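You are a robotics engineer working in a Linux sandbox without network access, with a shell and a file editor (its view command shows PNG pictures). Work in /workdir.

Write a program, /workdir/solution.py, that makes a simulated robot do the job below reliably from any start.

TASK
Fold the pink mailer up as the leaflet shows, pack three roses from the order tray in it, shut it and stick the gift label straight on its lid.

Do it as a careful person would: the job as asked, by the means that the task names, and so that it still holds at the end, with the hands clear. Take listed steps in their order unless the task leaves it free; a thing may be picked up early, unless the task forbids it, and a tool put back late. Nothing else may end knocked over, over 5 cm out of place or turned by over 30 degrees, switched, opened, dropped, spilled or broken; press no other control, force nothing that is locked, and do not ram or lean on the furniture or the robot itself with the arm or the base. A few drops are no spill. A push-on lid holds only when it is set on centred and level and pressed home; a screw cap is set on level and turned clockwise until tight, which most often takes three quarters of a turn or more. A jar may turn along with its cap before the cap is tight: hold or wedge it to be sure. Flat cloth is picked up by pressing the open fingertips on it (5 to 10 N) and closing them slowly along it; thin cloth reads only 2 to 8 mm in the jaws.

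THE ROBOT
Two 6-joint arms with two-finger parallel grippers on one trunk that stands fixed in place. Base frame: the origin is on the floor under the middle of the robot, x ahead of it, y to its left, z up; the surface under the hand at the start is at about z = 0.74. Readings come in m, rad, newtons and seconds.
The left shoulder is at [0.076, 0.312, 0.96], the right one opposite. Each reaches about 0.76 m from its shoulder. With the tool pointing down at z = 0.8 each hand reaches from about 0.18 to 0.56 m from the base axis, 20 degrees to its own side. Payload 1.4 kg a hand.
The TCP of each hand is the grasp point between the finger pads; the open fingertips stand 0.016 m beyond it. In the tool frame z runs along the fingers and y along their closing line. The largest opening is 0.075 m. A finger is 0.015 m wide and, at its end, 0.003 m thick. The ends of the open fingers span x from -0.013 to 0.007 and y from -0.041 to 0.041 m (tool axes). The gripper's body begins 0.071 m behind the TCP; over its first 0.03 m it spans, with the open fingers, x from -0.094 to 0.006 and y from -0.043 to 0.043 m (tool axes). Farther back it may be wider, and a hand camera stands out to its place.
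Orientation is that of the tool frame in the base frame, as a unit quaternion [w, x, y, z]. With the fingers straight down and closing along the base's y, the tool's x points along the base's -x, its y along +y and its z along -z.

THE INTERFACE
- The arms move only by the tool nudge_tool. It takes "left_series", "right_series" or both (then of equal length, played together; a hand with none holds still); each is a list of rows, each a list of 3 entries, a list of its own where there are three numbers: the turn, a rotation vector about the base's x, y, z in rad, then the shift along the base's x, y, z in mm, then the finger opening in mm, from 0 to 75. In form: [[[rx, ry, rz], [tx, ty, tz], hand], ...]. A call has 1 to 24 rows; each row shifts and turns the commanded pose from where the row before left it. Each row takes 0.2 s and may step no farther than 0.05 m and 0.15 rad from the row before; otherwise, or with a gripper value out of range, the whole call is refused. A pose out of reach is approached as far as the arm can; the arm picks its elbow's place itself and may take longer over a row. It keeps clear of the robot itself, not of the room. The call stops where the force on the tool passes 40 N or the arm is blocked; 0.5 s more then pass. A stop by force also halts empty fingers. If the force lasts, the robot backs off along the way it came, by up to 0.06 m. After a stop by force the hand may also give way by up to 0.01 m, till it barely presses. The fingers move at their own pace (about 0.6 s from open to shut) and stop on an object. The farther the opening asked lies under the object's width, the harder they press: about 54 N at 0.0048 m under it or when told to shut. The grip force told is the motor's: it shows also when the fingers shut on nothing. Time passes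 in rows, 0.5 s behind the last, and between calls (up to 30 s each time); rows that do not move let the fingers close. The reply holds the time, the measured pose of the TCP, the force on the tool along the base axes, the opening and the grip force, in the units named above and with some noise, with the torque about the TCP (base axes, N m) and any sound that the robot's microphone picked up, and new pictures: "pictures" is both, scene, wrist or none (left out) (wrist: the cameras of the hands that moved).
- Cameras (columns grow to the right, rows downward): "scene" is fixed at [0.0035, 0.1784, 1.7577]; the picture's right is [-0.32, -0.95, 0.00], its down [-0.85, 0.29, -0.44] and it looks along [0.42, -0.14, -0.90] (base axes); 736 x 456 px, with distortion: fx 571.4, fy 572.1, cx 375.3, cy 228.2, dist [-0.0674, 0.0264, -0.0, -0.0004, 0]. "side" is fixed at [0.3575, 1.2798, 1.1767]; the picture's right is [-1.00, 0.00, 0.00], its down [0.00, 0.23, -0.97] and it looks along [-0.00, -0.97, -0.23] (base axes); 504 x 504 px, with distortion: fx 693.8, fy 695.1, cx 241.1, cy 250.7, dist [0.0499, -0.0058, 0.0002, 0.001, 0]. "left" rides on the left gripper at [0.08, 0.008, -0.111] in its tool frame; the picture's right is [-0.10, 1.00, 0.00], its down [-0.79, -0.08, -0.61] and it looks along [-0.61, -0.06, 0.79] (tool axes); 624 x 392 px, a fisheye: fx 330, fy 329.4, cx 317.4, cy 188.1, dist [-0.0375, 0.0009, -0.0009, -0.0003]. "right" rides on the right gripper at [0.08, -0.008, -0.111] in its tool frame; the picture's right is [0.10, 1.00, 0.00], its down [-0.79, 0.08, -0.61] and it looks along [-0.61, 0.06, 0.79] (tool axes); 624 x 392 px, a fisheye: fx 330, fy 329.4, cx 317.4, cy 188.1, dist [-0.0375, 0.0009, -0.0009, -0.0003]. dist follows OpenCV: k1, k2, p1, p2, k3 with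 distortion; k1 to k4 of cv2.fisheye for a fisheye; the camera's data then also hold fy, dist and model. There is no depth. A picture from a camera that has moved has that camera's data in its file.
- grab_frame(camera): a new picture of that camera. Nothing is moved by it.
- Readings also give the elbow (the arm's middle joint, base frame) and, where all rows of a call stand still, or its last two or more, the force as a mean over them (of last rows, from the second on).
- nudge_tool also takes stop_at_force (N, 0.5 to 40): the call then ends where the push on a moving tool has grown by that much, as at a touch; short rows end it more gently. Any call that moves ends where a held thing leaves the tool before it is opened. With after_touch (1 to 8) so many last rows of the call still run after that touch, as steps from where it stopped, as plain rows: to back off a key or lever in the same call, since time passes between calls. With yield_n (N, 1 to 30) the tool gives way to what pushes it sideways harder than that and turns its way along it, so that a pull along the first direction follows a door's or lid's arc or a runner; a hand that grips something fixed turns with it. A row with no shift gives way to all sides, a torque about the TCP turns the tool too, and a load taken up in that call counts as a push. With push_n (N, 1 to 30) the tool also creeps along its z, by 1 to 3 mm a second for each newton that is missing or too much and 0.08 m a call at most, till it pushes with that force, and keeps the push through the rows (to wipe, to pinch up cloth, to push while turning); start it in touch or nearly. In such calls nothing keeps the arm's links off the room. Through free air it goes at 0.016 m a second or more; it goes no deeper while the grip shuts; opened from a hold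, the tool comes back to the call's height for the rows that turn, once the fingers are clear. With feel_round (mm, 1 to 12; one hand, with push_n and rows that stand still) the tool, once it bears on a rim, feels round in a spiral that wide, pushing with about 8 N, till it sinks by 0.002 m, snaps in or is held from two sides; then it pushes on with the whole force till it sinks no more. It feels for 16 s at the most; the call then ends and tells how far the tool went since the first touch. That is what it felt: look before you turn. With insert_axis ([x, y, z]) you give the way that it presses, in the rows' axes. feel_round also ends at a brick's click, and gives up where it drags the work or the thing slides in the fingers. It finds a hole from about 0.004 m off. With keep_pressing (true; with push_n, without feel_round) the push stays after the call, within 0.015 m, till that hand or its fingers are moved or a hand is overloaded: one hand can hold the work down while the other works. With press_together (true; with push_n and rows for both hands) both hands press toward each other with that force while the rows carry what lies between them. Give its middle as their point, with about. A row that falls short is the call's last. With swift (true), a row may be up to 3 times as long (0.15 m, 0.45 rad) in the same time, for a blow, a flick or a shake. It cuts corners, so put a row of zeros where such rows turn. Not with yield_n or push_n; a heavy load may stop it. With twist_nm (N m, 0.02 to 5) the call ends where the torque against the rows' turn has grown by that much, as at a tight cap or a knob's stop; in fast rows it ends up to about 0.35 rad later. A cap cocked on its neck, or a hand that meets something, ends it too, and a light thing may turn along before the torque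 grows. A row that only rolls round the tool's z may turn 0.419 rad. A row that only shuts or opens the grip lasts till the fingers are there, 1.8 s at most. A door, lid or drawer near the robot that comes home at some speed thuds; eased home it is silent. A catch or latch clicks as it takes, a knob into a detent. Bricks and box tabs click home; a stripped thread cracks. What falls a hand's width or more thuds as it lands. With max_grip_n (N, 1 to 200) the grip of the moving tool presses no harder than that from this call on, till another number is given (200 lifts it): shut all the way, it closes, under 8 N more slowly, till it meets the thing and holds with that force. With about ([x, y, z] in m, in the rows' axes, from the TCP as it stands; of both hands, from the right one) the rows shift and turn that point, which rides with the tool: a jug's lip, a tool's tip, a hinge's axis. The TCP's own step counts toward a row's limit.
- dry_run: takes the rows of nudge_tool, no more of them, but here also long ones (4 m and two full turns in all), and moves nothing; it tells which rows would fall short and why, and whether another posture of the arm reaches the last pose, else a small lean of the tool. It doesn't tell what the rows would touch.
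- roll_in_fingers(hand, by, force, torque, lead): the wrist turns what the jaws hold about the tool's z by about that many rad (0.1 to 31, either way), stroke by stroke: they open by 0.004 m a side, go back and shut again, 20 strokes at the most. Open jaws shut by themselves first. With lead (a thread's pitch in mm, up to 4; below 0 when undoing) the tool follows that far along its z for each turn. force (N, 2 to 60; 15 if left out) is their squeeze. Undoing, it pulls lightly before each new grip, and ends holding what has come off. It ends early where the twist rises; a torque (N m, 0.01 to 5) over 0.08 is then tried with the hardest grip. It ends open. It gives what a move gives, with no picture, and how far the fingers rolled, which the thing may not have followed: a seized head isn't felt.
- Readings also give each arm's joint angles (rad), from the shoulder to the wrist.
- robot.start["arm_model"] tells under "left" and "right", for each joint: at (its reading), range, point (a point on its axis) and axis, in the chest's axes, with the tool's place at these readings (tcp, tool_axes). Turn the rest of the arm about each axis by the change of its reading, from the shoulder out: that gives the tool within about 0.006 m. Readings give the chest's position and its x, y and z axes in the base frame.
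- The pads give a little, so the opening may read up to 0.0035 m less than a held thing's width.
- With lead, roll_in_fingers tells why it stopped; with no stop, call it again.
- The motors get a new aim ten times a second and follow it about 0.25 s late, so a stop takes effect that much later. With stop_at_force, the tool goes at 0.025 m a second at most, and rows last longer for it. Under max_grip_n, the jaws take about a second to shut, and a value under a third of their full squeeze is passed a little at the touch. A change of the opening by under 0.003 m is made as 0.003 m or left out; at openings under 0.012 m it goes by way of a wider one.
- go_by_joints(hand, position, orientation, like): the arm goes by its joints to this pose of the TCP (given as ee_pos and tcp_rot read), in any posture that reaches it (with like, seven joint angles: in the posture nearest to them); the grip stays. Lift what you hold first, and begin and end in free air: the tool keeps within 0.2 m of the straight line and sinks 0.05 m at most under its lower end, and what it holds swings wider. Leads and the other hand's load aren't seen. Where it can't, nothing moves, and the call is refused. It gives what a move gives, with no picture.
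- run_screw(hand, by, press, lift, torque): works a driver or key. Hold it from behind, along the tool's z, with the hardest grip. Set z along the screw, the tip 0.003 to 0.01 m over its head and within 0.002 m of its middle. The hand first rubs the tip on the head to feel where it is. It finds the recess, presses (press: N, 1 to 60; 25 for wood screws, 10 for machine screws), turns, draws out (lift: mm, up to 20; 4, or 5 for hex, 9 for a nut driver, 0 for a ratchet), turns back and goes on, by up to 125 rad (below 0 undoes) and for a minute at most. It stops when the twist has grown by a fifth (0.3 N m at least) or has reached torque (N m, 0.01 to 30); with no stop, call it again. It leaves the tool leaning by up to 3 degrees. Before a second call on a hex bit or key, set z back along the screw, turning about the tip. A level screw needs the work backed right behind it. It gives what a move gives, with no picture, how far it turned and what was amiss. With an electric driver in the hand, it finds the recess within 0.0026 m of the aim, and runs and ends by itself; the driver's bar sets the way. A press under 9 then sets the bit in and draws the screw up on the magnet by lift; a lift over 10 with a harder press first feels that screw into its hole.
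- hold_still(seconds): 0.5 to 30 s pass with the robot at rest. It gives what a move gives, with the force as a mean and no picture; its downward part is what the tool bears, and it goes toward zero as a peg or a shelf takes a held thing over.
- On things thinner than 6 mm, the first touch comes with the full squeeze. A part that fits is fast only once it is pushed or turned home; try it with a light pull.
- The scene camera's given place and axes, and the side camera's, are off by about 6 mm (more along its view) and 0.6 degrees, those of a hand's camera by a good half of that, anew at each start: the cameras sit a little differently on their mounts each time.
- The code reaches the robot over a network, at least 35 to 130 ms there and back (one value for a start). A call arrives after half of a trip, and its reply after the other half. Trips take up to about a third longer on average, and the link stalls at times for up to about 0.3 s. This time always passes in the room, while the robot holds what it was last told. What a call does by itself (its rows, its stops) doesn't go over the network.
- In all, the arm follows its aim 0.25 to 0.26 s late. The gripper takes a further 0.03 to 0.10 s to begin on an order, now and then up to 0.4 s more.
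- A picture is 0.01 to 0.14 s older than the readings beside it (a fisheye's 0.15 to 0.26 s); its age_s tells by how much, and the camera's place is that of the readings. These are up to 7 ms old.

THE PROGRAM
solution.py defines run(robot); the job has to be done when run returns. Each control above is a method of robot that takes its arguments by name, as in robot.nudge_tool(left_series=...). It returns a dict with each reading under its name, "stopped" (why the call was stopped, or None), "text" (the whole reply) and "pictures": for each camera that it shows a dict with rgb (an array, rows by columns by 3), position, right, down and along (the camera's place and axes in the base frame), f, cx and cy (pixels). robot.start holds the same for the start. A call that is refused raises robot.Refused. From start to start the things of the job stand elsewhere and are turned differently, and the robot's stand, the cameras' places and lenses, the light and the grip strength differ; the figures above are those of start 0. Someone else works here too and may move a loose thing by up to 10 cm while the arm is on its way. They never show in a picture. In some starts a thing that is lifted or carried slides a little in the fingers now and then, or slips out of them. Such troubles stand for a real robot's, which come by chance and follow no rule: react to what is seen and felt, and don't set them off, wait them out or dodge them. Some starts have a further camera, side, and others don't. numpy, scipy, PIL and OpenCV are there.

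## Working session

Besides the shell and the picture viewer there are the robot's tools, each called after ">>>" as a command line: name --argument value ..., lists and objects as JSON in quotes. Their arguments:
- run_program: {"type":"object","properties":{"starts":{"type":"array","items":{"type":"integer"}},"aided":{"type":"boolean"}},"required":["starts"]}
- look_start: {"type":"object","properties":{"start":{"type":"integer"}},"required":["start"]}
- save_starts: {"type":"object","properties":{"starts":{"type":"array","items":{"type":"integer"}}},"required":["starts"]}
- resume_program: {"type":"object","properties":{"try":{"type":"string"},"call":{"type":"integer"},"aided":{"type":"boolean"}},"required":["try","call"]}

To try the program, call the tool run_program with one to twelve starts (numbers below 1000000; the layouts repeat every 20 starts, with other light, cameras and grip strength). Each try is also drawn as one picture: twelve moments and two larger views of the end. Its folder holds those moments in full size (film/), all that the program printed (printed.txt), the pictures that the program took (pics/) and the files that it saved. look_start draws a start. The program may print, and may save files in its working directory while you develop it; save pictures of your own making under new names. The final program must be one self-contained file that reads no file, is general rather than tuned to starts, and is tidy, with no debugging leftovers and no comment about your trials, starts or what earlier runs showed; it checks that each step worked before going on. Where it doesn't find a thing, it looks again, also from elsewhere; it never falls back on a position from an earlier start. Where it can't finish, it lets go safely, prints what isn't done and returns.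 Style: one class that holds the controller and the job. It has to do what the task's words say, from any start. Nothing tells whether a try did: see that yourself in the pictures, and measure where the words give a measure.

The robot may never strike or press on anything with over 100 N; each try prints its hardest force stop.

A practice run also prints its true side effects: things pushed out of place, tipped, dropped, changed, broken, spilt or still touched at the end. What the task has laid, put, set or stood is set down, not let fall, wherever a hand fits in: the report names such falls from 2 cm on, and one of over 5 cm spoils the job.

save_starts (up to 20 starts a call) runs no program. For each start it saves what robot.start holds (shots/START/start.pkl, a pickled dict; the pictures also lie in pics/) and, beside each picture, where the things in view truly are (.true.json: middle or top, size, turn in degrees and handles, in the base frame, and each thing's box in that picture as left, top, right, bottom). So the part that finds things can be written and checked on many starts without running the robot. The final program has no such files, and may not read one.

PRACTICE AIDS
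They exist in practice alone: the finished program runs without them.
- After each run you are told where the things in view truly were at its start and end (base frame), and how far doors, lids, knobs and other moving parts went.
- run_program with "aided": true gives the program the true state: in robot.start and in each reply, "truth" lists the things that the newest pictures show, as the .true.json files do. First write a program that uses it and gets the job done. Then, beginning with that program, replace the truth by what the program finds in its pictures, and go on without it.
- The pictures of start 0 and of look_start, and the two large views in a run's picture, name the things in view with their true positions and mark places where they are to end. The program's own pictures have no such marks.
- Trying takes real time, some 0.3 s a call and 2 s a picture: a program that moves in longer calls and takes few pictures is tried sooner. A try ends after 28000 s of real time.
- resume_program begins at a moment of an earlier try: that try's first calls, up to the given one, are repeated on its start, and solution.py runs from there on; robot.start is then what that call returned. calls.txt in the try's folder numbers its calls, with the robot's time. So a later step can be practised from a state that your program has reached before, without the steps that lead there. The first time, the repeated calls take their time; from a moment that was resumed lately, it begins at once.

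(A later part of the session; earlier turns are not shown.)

```bash
cd /workdir && cat src/c_see.py
```

```text
    # ------------------------------------------------------------------ pictures

    def scene_view(self):
        picture = self.robot.grab_frame(camera='scene')['pictures']['scene']
        given = picture['position'], np.transpose([picture['right'], picture['down'], picture['along']])
        return self.masked(View(picture, *(self.scene_camera or given)))

    def masked(self, view):
        """The View with the pixels marked that the arms may hide."""
        hidden = np.zeros(view.picture['rgb'].shape[:2], np.uint8)
        for side in NAME:
            q = self.solve(side, *self.tool(side))
            middles, radii = self.balls(side, q, self.gap(side))
            middles, radii = np.vstack([middles, np.linspace(*self.chain(side, q)[3][1:3], 6)]), np.r_[radii, [0.06] * 6]
            ahead = (middles - view.position) @ view.axes[:, 2] > radii + 0.01
            sizes = view.picture['f'] * (radii / np.linalg.norm(middles - view.position, axis=1) + 0.02)
            for pixel, size in zip(self.project(view, middles)[ahead], sizes[ahead]):
                cv2.circle(hidden, np.int32(np.clip(pixel, -9999, 9999)), int(size), 1, -1)
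        return view._replace(hidden=hidden > 0)

    def hand_view(self, side):
        self.wait(0.5)
        camera = self.true_camera(side, *self.strain(side, *self.reading(side)), self.error[side])
        return self.masked(View(self.robot.grab_frame(camera=NAME[side])['pictures'][NAME[side]], *camera))

    @staticmethod
    def project(view, points):
        picture, d = view.picture, view.picture['dist']
        x, y, z = np.moveaxis((points - view.position) @ view.axes, -1, 0)
        if picture['model'] == 'fisheye':
            r = np.hypot(x, y) + 1e-12
            angle = np.arctan2(r, z)
            scale = angle * np.polyval([*d[3::-1], 1], np.minimum(angle, 1.5) ** 2) / r
            x, y = x * scale, y * scale
        else:
            x, y = x / z, y / z
            r2 = x * x + y * y
            scale = np.polyval([d[4], d[1], d[0], 1], r2) + 2 * (d[2] * y + d[3] * x)
            x, y = x * scale + d[3] * r2, y * scale + d[2] * r2
        return np.stack([picture['f'] * x + picture['cx'], picture['fy'] * y + picture['cy']], -1)

    @staticmethod
    def colours(view, pixels):
        """The picture's colours at a grid of pixels; black outside it."""
        return cv2.remap(view.picture['rgb'].astype(np.float32), pixels.astype(np.float32), None, cv2.INTER_LINEAR)

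    @staticmethod
    def visible(view, pixels):
        column, row = np.moveaxis(np.int32(np.clip(pixels + 1.5, 0, np.add(view.hidden.shape[::-1], 1))), -1, 0)
        return np.pad(~view.hidden, 1)[row, column]

    @staticmethod
    def tints(rgb):
        """Where colours are those of the card, the roses or the tray, and how cool and how bright they are."""
        r, g, b = np.moveaxis(np.log(rgb + np.float32(4)), -1, 0)
        flush = r - g + 0.65 * (b - g)
        return {'pink': (flush > 0.19) & (r - g > 0.14) & (r - g < 0.75) & (b - g > -0.08), 'red': flush > 0.85,
                'teal': (r - g < -0.4) & (g > 3), 'cool': np.minimum(b - r, 0.1), 'bright': b}

    def from_above(self, views, height, middle=(0.55, 0), half=(0.45, 0.75), step=0.004):
        """A grid on the level plane at this height over the table, and the tints seen there (wood if hidden)."""
        x, y = np.meshgrid(*(np.arange(-h, h, step) + m for m, h in zip(middle, half)))
        points = np.dstack([x, y, 0 * x + TABLE + height])
        total, count = np.array([0.8, 0.65, 0.5]), 0.01
        for view in views:
            pixels = self.project(view, points)
            seen = self.visible(view, pixels)[..., None]
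            total, count = total + seen * self.colours(view, pixels), count + seen
        return points, self.tints(total / count)

    def match(self, plan, cues, yaws):
        """The score, place and yaw at which a thing fits a view from above best.

        Each cue is a tint, outlines (mm) within which it is strong, and outlines within which it is weak.
        The score is the geometric mean of the cues' contrasts.
        """
        points, tints = plan
        step, best = 1000 * (points[0, 1, 0] - points[0, 0, 0]), (-np.inf,)
        size = int(max(np.linalg.norm(np.vstack(weak), axis=1).max() for _, _, weak in cues) / step) + 2

        def kernel(outlines, yaw):
            mask = np.zeros((2 * size + 1,) * 2, np.uint8)
            for outline in outlines:
                corners = 16 * (outline @ self.rot(2, yaw)[:2, :2].T / step + size)
                cv2.fillPoly(mask, [np.int32(corners)], 255, cv2.LINE_AA, 4)
            return np.float32(mask / mask.sum())
        for yaw in np.radians(yaws):
            contrasts = [cv2.filter2D(np.float32(tints[tint]), -1, kernel(strong, yaw) - kernel(weak, yaw),
                                      borderType=cv2.BORDER_REPLICATE) for tint, strong, weak in cues]
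            score = np.prod(np.maximum(contrasts, 0), 0) ** (1 / len(cues))
            if score.max() > best[0]:
                best = score.max(), points.reshape(-1, 3)[score.argmax()], yaw
        return best

    @staticmethod
    def oblong(front, back, half_width, middle=0):
        return np.array([(front, -half_width), (back, -half_width), (back, half_width), (front, half_width)]) + [0, middle]

    # ------------------------------------------------------------------ finding things

    def find_blank(self, views):
        """Finds the flat blank by its shape."""
        card = list(OUTLINE.values())
        cues = [('pink', card, [(outline - [50, 0]) * 1.22 + [50, 0] for outline in card])]
        score, place, yaw = self.match(self.from_above(views, 0), cues, range(-180, 180, 3))
        return (place, yaw) if score > 0.15 else None

    def find_leaflet(self, views):
        """Finds the leaflet's foot; all that is behind its leaning face counts as taken."""
        cues = [('bright', [self.oblong(0, 20, 50, v)], [self.oblong(-20, 0, 50, v)]) for v in (-160, 160)]
        cues += [('cool', [self.oblong(0, 25, 208)], [self.oblong(-20, 0, 208), *(self.oblong(-20, 10, 25, v) for v in (245, -245))])]
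        score, place, yaw = self.match(self.from_above(views, 0, self.origin[:2] + [0.35, 0], (0.2, 0.5)), cues, range(-30, 31))
        if score > 0.3:
            axes = self.rot(2, yaw) @ self.rot(1, 0.35)
            self.things['leaflet'] = Block(place + axes @ [0.1, 0, 0.3], axes, np.array([0.1, 0.215, 0.3]))
        self.last_score = score
        return score > 0.3

    def find_tray(self, views):
        cues = [('teal', [self.oblong(-80, 80, 110)], [self.oblong(-100, 100, 130)])]
        score, place, yaw = self.match(self.from_above(views, 0.01, (0.45, 0), (0.35, 0.7)), cues, range(0, 180, 3))
        if score > 0.09:
            self.things['tray'] = Block(place - [0, 0, 0.01], self.rot(2, yaw), np.array([0.08, 0.11, 0.014]))
        self.last_score = score
        return score > 0.09

    def label_cues(self):
        return [*(('bright', [self.oblong(-37, 37, 4, 21 * side)], [self.oblong(-37, 37, 4, 29 * side)]) for side in NAME),
                *(('bright', [self.oblong(29.5 * end, 37.5 * end, 25)], [self.oblong(37.5 * end, 45.5 * end, 25)])
                  for end in (FRONT, BACK))]

    def find_roses(self, views, middle, half):
        """The places on the table of all that looks like a rose within a square."""
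        points, tints = self.from_above(views, 0.035, middle[:2], (half, half), 0.0015)
        red = cv2.morphologyEx(np.uint8(tints['red']), cv2.MORPH_CLOSE, np.ones((5, 5), np.uint8))
        depth = cv2.GaussianBlur(1.5 * cv2.distanceTransform(red, cv2.DIST_L2, 5), (0, 0), 3)
        places = []
        while depth.max() > 9:
            places.append(points.reshape(-1, 3)[depth.argmax()] - [0, 0, 0.035])
            depth[np.linalg.norm((points - places[-1])[..., :2], axis=2) < 0.034] = 0
        return places

    def find_label(self, views, middle=(0.52, -0.35), half=(0.3, 0.35), step=0.003, yaws=range(-80, 81, 4)):
        """Finds the bright label that stands out over the edge of the dark feeder."""
        top, round_it = self.oblong(42, 100, 55), self.oblong(-80, 150, 120)
        cues = [*self.label_cues(), ('bright', [self.oblong(-37, 37, 25)], [top]), ('cool', [top], [round_it])]
        score, place, yaw = self.match(self.from_above(views, LABEL_HEIGHT, middle[:2], half, step), cues, yaws)
        if score > 0.33:
            self.label, axes = (place, yaw), self.rot(2, yaw)
            self.things['feeder'] = Block(place + axes @ [0.045, 0, -LABEL_HEIGHT], axes, np.array([0.06, 0.06, 0.076]))
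            self.things['label'] = Block(place, axes, np.array([0.038, 0.025, 0.004]))
        self.last_score = score
        return score > 0.33

    def survey(self, views):
        """Notes where the things round the mailer stand; tells whether all of them were seen."""
        found = [self.find_leaflet(views), self.find_label(views), self.find_tray(views)]
        if found[2]:
            self.note_roses(self.find_roses(views[:1], self.things['tray'].middle, 0.14))
        return all(found)

    def note_roses(self, places):
        self.roses = places
        self.things = {name: block for name, block in self.things.items() if not name.startswith('rose')}
        for number, place in enumerate(places):
            self.things[f'rose {number}'] = Block(place, np.eye(3), np.array([0.022, 0.022, 0.056]))

    # ------------------------------------------------------------------ calibration on the flat blank

    def rim_points(self):
        """Points along the flat blank's rim, and the way that it runs there with the card on its right."""
        points, ways = [], []
        for line in RIM:
            for a, b in np.stack([line[:-1], line[1:]], 1):
                length = np.linalg.norm(b - a)
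                for share in np.linspace(3, length - 3, int(length / 4) * (length > 7)) / length:
                    points += [(*(a + share * (b - a)) * [1, side], 2.5) for side in NAME]
                    ways += [(*(b - a) / length * [side, 1], 0) for side in NAME]
        return self.to_base(points), ways @ self.rot(2, self.yaw).T

    def find_rim(self, view, pixels, outward, reach):
        """Where pink turns to wood on lines across the rim, and whether it does."""
        along = np.arange(-reach - 3, reach + 3.01, 0.5)
        rgb = self.colours(view, pixels[:, None] + outward[:, None] * along[:, None])
        flush, light = rgb @ [1, -2, 1], rgb.sum(-1) + 20
        drop = sum(flush[:, k:k - 12] - flush[:, k + 4:k - 8] for k in (3, 4, 5)) / 3
        inside = flush[:, :-12] / light[:, :-12]
        score = drop / light[:, :-12] * ((inside > 0.08) & (inside < 0.35) & (light[:, 12:] > 0.33 * light[:, :-12]))
        at = np.clip(np.argmax(score * (1 - 0.3 * np.abs(along[6:-6]) / reach), 1), 1, score.shape[1] - 2)
        each = np.arange(len(pixels))
        before, peak, after = drop[each, at - 1], drop[each, at], drop[each, at + 1]
        offset = along[at + 6] + 0.5 * np.clip(0.5 * (before - after) / np.minimum(before - 2 * peak + after, -1e-6), -1, 1)
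        return pixels + outward * offset[:, None], score[each, at] > 0.035

    def place_camera(self, view, reaches, spread=(1, 1)):
        """The View with its camera put where the blank's rim fits the picture, or None."""
        points, ways = self.rim_points()
        change = np.zeros(6)

        def moved(change):
            return View(view.picture, view.position + change[:3], self.matrix(change[3:]) @ view.axes, view.hidden)

        def misses(change):
            pixels = np.sum((self.project(moved(change), points[seen]) - found[seen]) * outward[seen], 1)
            return np.r_[pixels, change / np.repeat(spread, 3)]
        for reach in reaches:
            pixels = self.project(moved(change), points)
            outward = (self.project(moved(change), points + 1e-4 * ways) - pixels)[:, ::-1] * [1, -1]
            outward /= np.linalg.norm(outward, axis=1)[:, None]
            found, seen = self.find_rim(view, pixels, outward, reach)
            seen &= self.visible(view, found)
            fit = least_squares(misses, change, loss='cauchy', f_scale=reach / 5, x_scale=[1, 1, 1, 4, 4, 4])
            change = fit.x
        return moved(change) if seen.sum() > 100 and np.median(np.abs(fit.fun)) < 0.5 else None

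    def sighting_ways(self, side, count=16):
        """Poses, as unlike as can be, from which the hand's camera sees the blank; in the order of a short tour."""
        spin, back, out, distance, u, v = self.random.uniform([-2.2, -0.6, -0.5, 0.2, -0.02, -0.05],
                                                              [2.2, 0.5, 0.9, 0.36, 0.06, 0.05], (3000, 6)).T
        axes = self.rot(0, -side * out) @ self.rot(1, back) @ self.rot(2, spin) @ DOWN
        tcp = self.origin + np.c_[u, v, 0 * u] - axes @ [-0.3, 0, 0.95] * distance[:, None] - axes @ [0.08, 0, -0.111]
        q, spare = self.reach(side, tcp, axes)
        middles, radii = self.balls(side, q, 0)
        usable = np.flatnonzero((spare > 14) & (self.clearance(side, q, 0) > 55)
                                & ((middles[..., 2] - radii).min(1) > TABLE + 0.09))
        gaps = cdist(*[q[usable] * [2, 1.5, 1, 1, 1, 0.7]] * 2)
        chosen = [0]
        while len(chosen) < count:
            chosen.append(gaps[chosen].min(0).argmax())
        return [Way(tcp[k] + 0.016 * axes[k, :, 2], axes[k], 0, np.zeros(3), 0, 30)
                for k in sorted(usable[chosen], key=lambda k: q[k, 5])]

    def placed(self, sight):
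        side, joints, view = sight
        return View(view.picture, *self.true_camera(side, *joints, self.error[side]), view.hidden)

    def fit_errors(self, sights):
        """Fits both arms' errors and the blank's place to the pictures; tells whether they agree."""
        spread = np.r_[ERROR_SPREAD, ERROR_SPREAD, 0.015, 0.015, 0.03]
        for reaches in ((50, 40, 30, 20, 12, 6, 3, 3), (20, 12, 6, 3, 3)):
            placed = []
            for sight in sights:
                view = self.place_camera(self.placed(sight), reaches)
                if view:
                    placed.append((*sight[:2], view))

            def unpack(values):
                *errors, shift, yaw = np.split(values * spread, [len(ERROR), -3, -1])
                return dict(zip(NAME, ERROR + errors)), np.r_[shift, 0], yaw[0]

            def misses(values):
                errors, shift, yaw = unpack(values)
                turn, each = self.rot(2, yaw), []
                for side, joints, view in placed:
                    position, axes = self.true_camera(side, *joints, errors[side])
                    ahead = self.origin + shift + turn @ (view.position + 0.2 * view.axes[:, 2] - self.origin)
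                    twist = axes @ (turn @ view.axes).T
                    each.append(np.r_[(position + 0.2 * axes[:, 2] - ahead) / 0.0004, twist[[2, 0, 1], [1, 2, 0]] / 0.00175])
                return np.r_[np.ravel(each), values]
            fit = least_squares(misses, np.zeros(len(spread)), max_nfev=4)
            fit = least_squares(misses, fit.x, loss='cauchy', f_scale=3, ftol=1e-3)
            self.error, shift, yaw = unpack(fit.x)
            self.origin, self.yaw = self.origin + shift, self.yaw + yaw
        good = np.abs(fit.fun[:6 * len(placed)]).reshape(-1, 6).max(1) < 5
        self.last_score = (len(placed), good.sum(), np.std(fit.fun[:6 * len(placed)].reshape(-1, 6)[good]))
        return all(sum(ok for ok, each in zip(good, placed) if each[0] == side) >= 10 for side in NAME)

    def park(self, side):
        """Takes a hand up and out to its side, where it hides nothing from the scene camera."""
        self.travel(side, Way(np.array([0.25, 0.48 * side, TABLE + 0.22]), DOWN, 0, np.zeros(3), 0, 30))

    def calibrate(self):
        """Finds everything, and learns from pictures of the flat blank where the hands and the cameras truly are."""
        for side in NAME:
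            self.park(side)
        scene = self.scene_view()
        blank = self.find_blank([scene])
        if not blank:
            raise self.Failed('the flat mailer is not found')
        self.origin, self.yaw = blank
        self.survey([scene])
        sights = []
        for side in NAME:
            for way in self.sighting_ways(side):
                self.travel(side, way)
                view = self.hand_view(side)
                sights.append((side, self.strain(side, *self.reading(side)), view))
            self.park(side)
        if not self.fit_errors(sights):
            raise self.Failed('the pictures of the flat mailer do not agree')
        for side in NAME:
            self.restart_path(side)
        scene = self.place_camera(scene, (12, 8, 5, 3, 2, 2), (0.008, 0.012)) or scene
        self.scene_camera = scene[1:3]
        self.front_limit = self.rim_points()[0][:, 0].min() + 0.055
        if not self.survey([scene, *map(self.placed, sights)]):
            raise self.Failed('the leaflet, the tray or the label is not found')

    def look(self, side, changed=None):
        self.fold.update(changed or {})
        self.travel(side, self.aside(side))
        self.fit_mailer([self.hand_view(side), self.hand_view(-side), self.scene_view()], changed or {})
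```

```bash
cd /workdir && cat src/f_fold.py src/g_job.py
```

```text
    # ------------------------------------------------------------------ moves that many steps share

    def until(self, done, step, failure, tries=3):
        """Repeats a step till it has worked."""
        for attempt in range(tries):
            if done():
                return
            step(attempt)
        if not done():
            raise self.Failed(failure)

    def aside(self, side):
        """A hand's waiting place, clear of the mailer however it is folded, and with it in view."""
        return self.at(side, (-25, 205, 180), (10, 0, 25))

    def play(self, side, path, **options):
        self.travel(side, path[0])
        self.go(side, *path[1:], **options)

    def path_press(self, side, point, turn, push):
        down = self.at(side, point, turn, force=(0, 0, -push), speed=4)
        return [self.eased(down, 40, 30), self.eased(down, 8, 15), self.eased(down, 0, 4), down]

    def press(self, side, point, turn, push):
        path = self.path_press(side, point, turn, push)
        self.play(side, path[:2])
        self.settle(side)
        self.go(side, *path[2:])

    def release(self, side, gap=None, draw=45):
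        """Takes the force off a hand, opens it to this gap, and draws it back along its fingers."""
        eased = self.eased(self.way[side])
        opened = eased._replace(gap=gap or eased.gap)
        self.go(side, eased, *[opened] * 3, self.drawn(opened, 10, 6), self.drawn(opened, draw))

    def grip(self, side, path, least=1.2, most=5):
        """Follows the path with open fingers and shuts them; tells whether they hold card, and lets go if not."""
        self.play(side, path)
        self.settle(side)
        self.go(side, path[-1]._replace(gap=0), hold=4)
        held = least < self.gap(side) < most
        if not held:
            self.release(side, path[-1].gap)
        return held

    def swung(self, way, end, angle):
        """This Way, turned along with the front or back wall."""
        return self.turned(way, 1, -end * angle, (54 * end, 0, 1.5))

    # ------------------------------------------------------------------ the back and front walls

    def path_pry_ear(self, side, force=8.5):
        """One fingertip pushes on the cut edge of the flat back ear and takes it up by friction."""
        turn, u = (0, 0, 12), 77

        def edge(angle, push, lift, radius=49.5):
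            c, s = self.unit(angle)
            return self.at(side, (u, 85 + radius * c, radius * s), turn, 50,
                           (0, -push * c - lift * s, lift * c - push * s), 1, 4)
        return [self.at(side, (u, 142, 50), turn, 50, finger=1), self.at(side, (u, 142, 12), turn, 50, finger=1),
                edge(0, 0, -2, 57), *(edge(0, force * share, -2) for share in (.12, .25, .45, .6, .8, 1, 1)),
                *(edge(angle, np.interp(angle, (20, 50), (force, 6)), min(2, angle / 9)) for angle in range(4, 56, 4)),
                edge(45, 2, 1), self.at(side, (u, 142, 35), turn, 50, finger=1, speed=8)]

    def path_grip_ear(self, side, angle):
        """The outer finger slides down behind the lifted back ear and stands it up; then the fingers shut on it."""
        def pad(angle, depth, gap=40, push=2.5, off=0.):
            (c, s), (co, so) = self.unit(angle), self.unit(25)
            way = self.at(side, (72, 85 + 49.5 * c + 1.5 * s - depth * so + off, 49.5 * s - depth * co),
                          (0, 0, 25), gap, (0, -push * s, push * c), 1, 5)
            return way._replace(axes=way.axes @ self.rot(1, 0.14))
        depth = min(20, 49.5 * self.unit(angle)[1] - 1)
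        return [pad(angle, depth, push=0, off=8), pad(angle, depth, push=0),
                *(pad(angle + (60 - angle) * share, depth + (28 - depth) * share) for share in (.25, .5, .75, 1)),
                pad(65, 28, 26, 1), pad(65, 28, 14, 1), pad(65, 28, 0, 1, -1.5)]

    def path_lift_wall(self, side, grip):
        """The held ear swings the back wall up till its crease gives, and is let go where the wall stays."""
        grip = self.eased(grip, speed=12)
        rest = self.swung(grip, BACK, 27)
        return [*(self.swung(grip, BACK, angle) for angle in range(7, 57, 7)), rest,
                self.shifted(rest, (0, 15 * side, 0))._replace(gap=40), self.shifted(rest, (-20, 30 * side, 60))._replace(gap=40)]

    def path_flatten_ear(self, side):
        """The shut fingers press the back ear flat again."""
        def tip(angle, push, off=4):
            point = self.spot(('ear', BACK, LEFT), (78, 118, off), {('ear', BACK, LEFT): angle})
            return self.at(side, point, (0, -20, 0), 0, (0, 0, -push), speed=8)
        return [self.eased(tip(45, 0, 12), 45, 25), tip(45, 0, 12), tip(20, 2), tip(-8, 3), tip(15, 0),
                self.eased(tip(15, 0), 70, 25)]

    def path_turn_lid_over(self, side):
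        """The shut fingers go under the lifted tuck, swing the lid over the base and slide down to press the wall."""
        def tip(angle, v=50, push=1., speed=16):
            c, s = self.unit(angle)
            radius, share = np.interp(angle, (85, 130), (180, 92)), np.clip(angle / 100, 0, 1)
            force = np.array([-s, -1.6 * (1 - share), c]) - 0.6 * (angle > 85) * np.array([c, 0, s])
            return self.at(side, (54 + radius * c + 3 * s, v - 25 * share ** 3, 3 + radius * s),
                           (0, -25 * (1 - share), np.interp(angle, (110, 170), (45, 15))), 0,
                           push * 270 / radius * force, speed=speed)
        start = self.fold['wall', BACK]
        return [tip(start + 15, 135, 0, 30), tip(start - 6, 115, 0, 20), tip(start - 6, 65, 0),
                tip(start + 3, 55, 0.6, 6), *(tip(angle) for angle in np.linspace(start + 12, 126, 10)),
                *(self.behind_wall(side, *stage) for stage in
                  ((130, 80, 3, 3), (128, 65, 4, 4), (130, 54, 5, 4), (138, 54, 7, 1), (146, 54, 9, 0), (150, 54, 14, 0)))]

    def behind_wall(self, side, angle, radius, push, slide, speed=6):
        c, s = self.unit(angle)
        return self.at(side, (54 + radius * c + 3 * s, 25, 3 + radius * s), (0, 0, 25), 0,
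                       (-push * s - slide * c, 0, push * c - slide * s), speed=speed)

    def path_leave_wall(self, side):
        return [*(self.behind_wall(side, *stage) for stage in ((148, 54, 4, 0), (135, 56, 1, 0), (110, 75, 0, -1, 12))),
                *(self.at(side, point, (0, 0, 45), speed=20) for point in ((70, 40, 120), (85, 60, 170), (85, 160, 170)))]

    def path_tip_over(self, side):
        """The shut fingers push the upright lid back till the mailer lies on it."""
        def tip(angle, v=0, push=0.3, speed=10):
            c, s = self.unit(angle)
            return self.at(side, (54 + 190 * c - 5 * s, v, 190 * s + 5 * c), (0, -35 + (90 - angle) / 4, 35),
                           force=(push * s, 0, -push * c), speed=speed)
        start = self.fold['wall', BACK] + 18
        return [tip(start, 160, 0), tip(start, 0, 0, 25), *(tip(angle) for angle in (80, 65, 50, 35, 25)),
                self.eased(tip(25), 30, 12)]

    def on_front_wall(self, side, share, gap=0, push=0, height=25):
        """The Way at which the fingers straddle the front wall, when that share of the way to standing is done."""
        tilt, lift = (self.fold[part] * (1 - share) for part in ('tilt', 'lift'))
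        way = self.at(side, (-54, 30 + 0.7 * height, height), (-90, 0, 35), gap, speed=12)
        way = self.swung(way, FRONT, tilt + self.fold['wall', FRONT] * (1 - share) + 87 * share - 90)
        c, s = self.unit(tilt)
        return self.shifted(way, (108 - 108 * c, 0, 108 * s + lift))._replace(force=np.array([0., 0., -push]))

    def path_nudge_wall(self, side, goal):
        """The shut fingers push the upright lid by its wing, so that the back wall passes to this angle."""
        now = self.fold['wall', BACK]
        way = np.sign(goal - now)

        def tip(angle, v=100, speed=12):
            return self.at(side, self.spot('lid', (185, v, 1.5 - 5.5 * way), {('wall', BACK): angle}),
                           (0, 5, 45) if way > 0 else (0, -45, 40), speed=speed)
        return [tip(now - 20 * way, 170), tip(now - 20 * way), tip(now - 4 * way), tip(goal, speed=6), tip(goal), tip(goal),
                tip(now - 12 * way, speed=8), tip(now - 12 * way, 170, 20)]

    # ------------------------------------------------------------------ the ears and the side walls

    def path_fold_ear(self, side, end, goal=162):
        """The shut fingers push a standing wall's ear round its crease, toward the wall's inner face; and the way out."""
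        ear, wall = ('ear', end, LEFT), self.fold['wall', end]
        stages = (-25, 0, 25, 50, 100, 150)
        turns = {BACK: [(5, 5, 38), (5, 5, 40), (5, -3, 42), (15, -13, 40), (45, -30, 30), (50, -40, 25)],
                 FRONT: [(30, 5, 15), (30, 0, 15), (30, -8, 15), (35, -15, 15), (35, -22, 15), (10, -17, 15)]}[end]
        walls = {BACK: (wall, 88, 90, 90, 90, 88), FRONT: [wall] * 6}[end]

        def tip(angle, push=0.3, radius=30, speed=8):
            *turn, lean = [np.interp(angle, stages, column) for column in (*np.transpose(turns), walls)]
            point, ahead = self.spot(ear, [(80 * end, 85 + radius, -4), (80 * end, 85 + radius, -3)],
                                     {ear: angle, ('wall', end): lean})
            return self.at(side, point, turn, 0, (ahead - point - [0, 0, angle > 100]) * push, speed=speed)
        start = self.fold['ear', end, side]
        return ([tip(start - 20, 0, 72, 20), tip(start - 28, 0, speed=15),
                 *(tip(angle) for angle in np.linspace(start, goal, 10)), tip(goal, 1.5)],
                [tip(goal * .75, 0), tip(goal * .45, 0), tip(goal * .3, 0, 60), self.eased(tip(goal * .3, 0, 90), 40, 25)])

    def path_roll(self, side):
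        """The shut fingers raise a lifted side flap and roll it over; they open, straddle it and pinch it home."""
        def pad(v, z, out, gap, force=(0, 0), speed=6):
            return self.at(side, (-12, v, z), (0, -33, out), gap, (0, *force), -1, speed)

        def on_flap(angles, radius, out, gap, push, inward=0.):
            fold = {(part, LEFT): angle for part, angle in zip(('outer', 'top', 'inner'), angles)}
            _, v, z = self.spot(('inner', LEFT), (0, 152.1 + radius, -3), fold)
            c, s = self.unit(sum(angles))
            return pad(v, z, out, gap, (-push * s - inward, push * c))
        start = np.array([15, 0, 0])
        path = [pad(222, 70, 30, 0, speed=30), pad(215, 10, 30, 0, speed=12), pad(203, 10, 30, 0, (-1, 0)),
                pad(202, 12, 30, 0, (-2, 0.5))]
        path += [on_flap(start + share * ([80, 35, 10] - start), 42, 30 - 15 * share, 0, 1, 1.5 - 1.5 * share)
                 for share in np.linspace(.15, 1, 6)]
        path += [on_flap(angles, 37, out, 56, 3, 1) for angles, out in
                 (((88, 35, 12), 13), ((90, 40, 20), 11), ((90, 45, 30), 8), ((90, 50, 40), 5))]
        path += [pad(50, 45, 0, 56, (0, -5), 5), pad(52, 20, 0, 56, (2, -3), 5)]
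        path += [pad(85 - gap / 2, 20, 0, gap, (0, -2), 5) for gap in (46, 38, 30, 22, 15, 0)]
        return path

    def path_take_side_wall(self, side, u, z, lean):
        down = self.at(side, (u, 85, z), (0, -lean, 0), 26, speed=12)
        return [self.drawn(down, 60), down]

    # ------------------------------------------------------------------ the lid

    def on_wing(self, side, angle, gap=0, draw=0, speed=10):
        """The Way at which the fingers straddle a wing of the upright lid, or are drawn back from there."""
        way = self.turned(self.at(side, (0, 0, 0), (-90, 0, 45), gap, speed=speed), 2, side * angle, (0, 0, 0))
        way = self.turned(way, 1, 90 - self.fold['wall', BACK] - self.fold['lid'], (0, 0, 0))
        point = self.spot(('wing', side), (170, side * 108, 1.5), {('wing', side): angle})
        return self.drawn(way._replace(point=self.to_base(point)), draw, speed)

    def path_pinch_wing(self, side):
        """One of the open fingers pushes the upright lid's wing right round; then both pinch it against the lid."""
        wing = ('wing', LEFT)

        def pad(angle, gap=70, push=1., radius=36, speed=8):
            lid = self.fold['lid'] + np.interp(angle, (-10, 10, 40, 80), (0, 8, 8, 0))
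            at, ahead = self.spot(wing, [(162, 76.4 + radius, -4), (162, 76.4 + radius, -3)], {wing: angle, 'lid': lid})
            return self.at(side, at, (90, 0, 50), gap, (ahead - at) * push, 1, speed)
        return ([pad(-20, push=0, radius=90), pad(0, push=0, speed=15),
                 *(pad(angle, push=np.interp(angle, (45, 90), (1.6, 1))) for angle in range(30, 136, 15)),
                 pad(145, 52), pad(152, 36), pad(160, 22), pad(170, 12), pad(188, 0, 0)],
                [pad(152, 36, 0), pad(120, push=0), pad(60, push=0), pad(0, push=0, radius=94, speed=20)])

    def on_tuck(self, side, lid, tuck, gap=0, radius=33, speed=10):
        """The Way at which the fingers straddle the tuck from its tip."""
        way = self.at(side, (0, 0, 0), (90, 0, 30), gap, speed=speed)
        way = self.turned(way, 1, 90 - self.fold['wall', BACK] - lid - tuck, (0, 0, 0))
        return way._replace(point=self.to_base(self.spot('tuck', (215.5 + radius, 25 * side, 1.5),
                                                         {'lid': lid, 'tuck': tuck})))

    def behind_lid(self, side, angle, push=0., off=2, speed=8):
        c, s = self.unit(angle)
        return self.at(side, self.spot('lid', (199, 8, -off), {'lid': angle}), (-90, np.interp(angle, (0, 60), (22, 0)), 30),
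                       0, push * (np.array([-c, 0, -s]) + 0.8 * (angle < 45) * np.array([s, 0, -c])), speed=speed)

    def before_tuck(self, side, lid, tuck, push=0., off=1., speed=6):
        """The Way at which the front fingertip bears on the tuck's outer face, with the other one over the lid."""
        at, ahead = self.spot('tuck', [(240.5, 8, -off), (240.5, 8, 1 - off)], {'lid': lid, 'tuck': tuck})
        return self.at(side, at, (-90, -15, 30), 50, (ahead - at) * push, -1, speed)

    def over_lid(self, side, angle, push=0.):
        return self.at(side, self.spot('lid', (171, 8, -1), {'lid': angle}), (-90, 10, 30), 60, (0, 0, -push), 1, 6)

    # ------------------------------------------------------------------ roses and label

    def on_rose(self, place, spin, lean, gap, rise=0, speed=25):
        """The Way at which the fingers are round the head of a rose that stands at this place."""
        axes = self.rot(2, np.radians(spin)) @ self.rot(1, -np.radians(lean)) @ DOWN
        return Way(place + [0, 0, (35 + rise) / 1000] + axes @ [0.006, 0, 0.014], axes, gap, np.zeros(3), 0, speed)

    def on_label(self, middle, yaw, hold, u, z, gap=0, speed=10):
        """The right hand's Way for a label's near end: u along it and z over its middle; hold is spin, slant and lean."""
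        spin, slant, lean = np.radians(hold)
        frame = self.rot(2, yaw)
        return Way(middle + frame @ [u, 0, z] / 1000, frame @ self.rot(1, -lean) @ self.rot(0, slant) @ self.rot(2, -spin) @ DOWN,
                   gap, np.zeros(3), 0, speed)

    # ------------------------------------------------------------------ the job

    def slide(self, sides, place, pull):
        """The hands that hold the mailer slide it to this origin and yaw."""
        paths = {side: [] for side in sides}
        for side, share in product(sides, np.linspace(0.1, 1, 10)):
            last = (paths[side] or [self.way[side]])[-1]
            way = self.turned(self.way[side], 2, share * np.degrees(place[1] - self.yaw), (0, 0, 0))
            point = way.point + share * (place[0] - self.origin)
            ahead = (point - last.point) / max(np.linalg.norm(point - last.point), 0.001)
            paths[side].append(way._replace(point=point, force=way.force + pull * ahead, speed=6))
        self.move(paths, hold=2)
        self.origin, self.yaw = place

    def make_room(self, side, *paths):
        """Has the other hand slide the mailer to where this one can follow these paths; then looks at it."""
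        place = self.best_place([(side, path) for path in paths], [-side])
        if place:
            self.travel(side, self.shifted(self.aside(side), np.maximum(self.to_mailer(place[0]) * side, 0) * [0, side, 0]))
            force = self.way[-side].force
            self.go(-side, self.way[-side]._replace(force=force / 5))
            self.slide([-side], place, 0.5)
            self.go(-side, self.way[-side]._replace(force=force))
            self.look(side)

    def lay_out_blank(self):
        """Both hands slide the flat blank to where there is room to fold it."""
        flat = self.fold
        for _ in range(3):
            grip = self.path_grip_ear(LEFT, 19)
            paths = [(RIGHT, self.path_press(RIGHT, *ON_BASE)), (LEFT, self.path_pry_ear(LEFT)), (LEFT, grip),
                     (LEFT, self.path_lift_wall(LEFT, grip[-1])), (RIGHT, self.path_press(RIGHT, *ON_FLAP))]
            self.fold = {**flat, ('wall', BACK): 24}
            paths.append((LEFT, self.path_turn_lid_over(LEFT)))
            self.fold = {**flat, ('wall', BACK): 95, 'tilt': 75, 'lift': 25}
            paths += [(LEFT, self.path_tip_over(LEFT)), (RIGHT, [self.on_front_wall(RIGHT, share) for share in (0, 1)])]
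            self.fold = flat
            place = self.best_place(paths)
            if not place:
                return
            for side in NAME:
                self.press(side, (0, 110, 3), (0, -5, 15), 6)
            self.slide(NAME, place, 2.5)
            for side in NAME:
                self.release(side)
            self.travel(RIGHT, self.aside(RIGHT))
            self.look(LEFT)

    def pry_ear(self, attempt):
        path = self.path_pry_ear(LEFT, (8.5, 10, 7, 11)[attempt])
        self.play(LEFT, path[:2])
        self.settle(LEFT)
        self.go(LEFT, *path[2:])
        self.look(LEFT, {('ear', BACK, LEFT): 19})

    def lift_back_wall(self, _):
        ear = ('ear', BACK, LEFT)
        self.until(lambda: self.fold[ear] > 9, self.pry_ear, 'the back ear does not lift', 4)
        path = self.path_grip_ear(LEFT, self.fold[ear])
        if self.grip(LEFT, [self.drawn(path[0], 40), *path]):
            self.go(LEFT, *self.path_lift_wall(LEFT, path[-1]))
        self.look(LEFT, {ear: 35, ('wall', BACK): 24})

    def turn_lid_over(self, _):
        self.play(LEFT, self.path_turn_lid_over(LEFT))
        self.wait(10)
        self.go(LEFT, *self.path_leave_wall(LEFT))
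        self.look(LEFT, {('wall', BACK): 98, ('ear', BACK, LEFT): -40, ('ear', BACK, RIGHT): -20})

    def tip_over(self, _):
        self.play(LEFT, self.path_tip_over(LEFT))
        self.origin = self.to_base((25, 0, 0))
        self.look(LEFT, {'tilt': 78, 'lift': 20, ('wall', BACK): 85})

    def raise_front_wall(self, _):
        self.until(lambda: self.fold['tilt'] > 55, self.tip_over, 'the mailer does not stay on its lid')
        if self.grip(RIGHT, [self.on_front_wall(RIGHT, 0, 60, height=height) for height in (80, 25)]):
            self.go(RIGHT, *(self.on_front_wall(RIGHT, share, push=3) for share in np.linspace(0.1, 1, 10)),
                    self.on_front_wall(RIGHT, 1, push=10))
            self.fold.update({'tilt': 0, 'lift': 0, ('wall', FRONT): 87})
        self.look(LEFT, {part: self.fold[part] for part in ('tilt', 'lift', ('wall', BACK))})

    def raise_walls(self):
        """Stands the back wall up, and the front wall, which the right hand goes on holding."""
        back = ('wall', BACK)
        self.press(RIGHT, *ON_BASE)
        self.look(LEFT)
        self.until(lambda: self.fold[back] > 14, self.lift_back_wall, 'the back wall does not lift')
        self.play(LEFT, self.path_flatten_ear(LEFT))
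        self.release(RIGHT)
        self.press(RIGHT, *ON_FLAP)
        self.look(LEFT, {('ear', BACK, LEFT): 10, back: self.fold[back]})
        self.until(lambda: self.fold[back] > 70, self.turn_lid_over, 'the back wall does not stay up')
        self.release(RIGHT)
        self.travel(RIGHT, self.aside(RIGHT))
        self.until(lambda: self.fold['wall', FRONT] > 70, self.raise_front_wall, 'the front wall is not up')

    def nudge_back_wall(self, side, attempt):
        back = ('wall', BACK)
        miss = 88 - self.fold[back]
        self.play(side, self.path_nudge_wall(side, 88 + np.sign(miss) * (6 + 4 * attempt)))
        self.look(side, {back: 88})

    def fold_ear(self, side, end, attempt):
        way_in, way_out = self.path_fold_ear(side, end, 162 + 6 * attempt)
        self.play(side, way_in)
        self.wait(3 + 6 * attempt)
        self.go(side, *way_out)
        self.look(side, {('ear', end, side): 85})

    def roll_side_wall(self, side, _):
        hold, path = self.way[-side]._replace(speed=4), self.path_roll(side)
        self.travel(side, path[0])
        self.go(-side, self.turned(hold._replace(force=0.3 * hold.force), 0, 7 * side, (0, -88 * side, 0)))
        self.go(side, *path[1:3])
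        self.move({side: [path[3]], -side: [hold]})
        self.go(side, *path[4:], hold=10)
        pinched = self.gap(side)
        self.go(side, *self.path_take_side_wall(side, -12, 20, 33)[1:], hold=3)
        self.release(side, draw=70)
        self.look(side, {('outer', side): 90, ('top', side): 76, ('inner', side): 103})
        self.clicks = 0
        if 7 < pinched < 10:
            self.press(side, (0, 85, 61), (75, -15, 15), 12)
            self.release(side, draw=30)

    def lock_side(self, side):
        """Folds one side's ears in and locks its wall over them."""
        self.make_room(side, self.path_roll(side), *(sum(self.path_fold_ear(side, end), []) for end in (BACK, FRONT)),
                       self.path_press(side, (0, 85, 61), (75, -15, 15), 12))
        for end in (BACK, FRONT):
            self.until(lambda: self.fold['ear', end, side] > 70, lambda attempt: self.fold_ear(side, end, attempt),
                       'an ear does not stay folded in')
        self.until(lambda: abs(self.fold['wall', BACK] - 88.5) < 4, lambda attempt: self.nudge_back_wall(side, attempt),
                   'the back wall does not stand upright', 6)
        self.clicks = 0
        self.until(lambda: self.clicks >= 2, lambda attempt: self.roll_side_wall(side, attempt),
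                   f'the {NAME[side]} wall does not lock', 1)
        self.fold.update({('top', side): 80, ('inner', side): 99, ('ear', BACK, side): 90, ('ear', FRONT, side): 90})
        self.look(side)

    def take_side_wall(self, side, u, z, lean):
        """A hand takes hold of its side's locked wall and presses the mailer on the table."""
        for _ in range(3):
            if self.grip(side, self.path_take_side_wall(side, u, z, lean), 6, 12):
                return self.go(side, self.way[side]._replace(force=np.array([0., 0., -8.])))
            self.look(side)
        raise self.Failed('the mailer cannot be held')

    def fold_mailer(self):
        self.calibrate()
        self.lay_out_blank()
        self.raise_walls()
        self.lock_side(LEFT)
        self.make_room(LEFT, self.path_take_side_wall(LEFT, -5, 28, 33))
        self.take_side_wall(LEFT, -5, 28, 33)
        self.release(RIGHT, 30, 70)
        self.look(RIGHT)
        self.lock_side(RIGHT)
```

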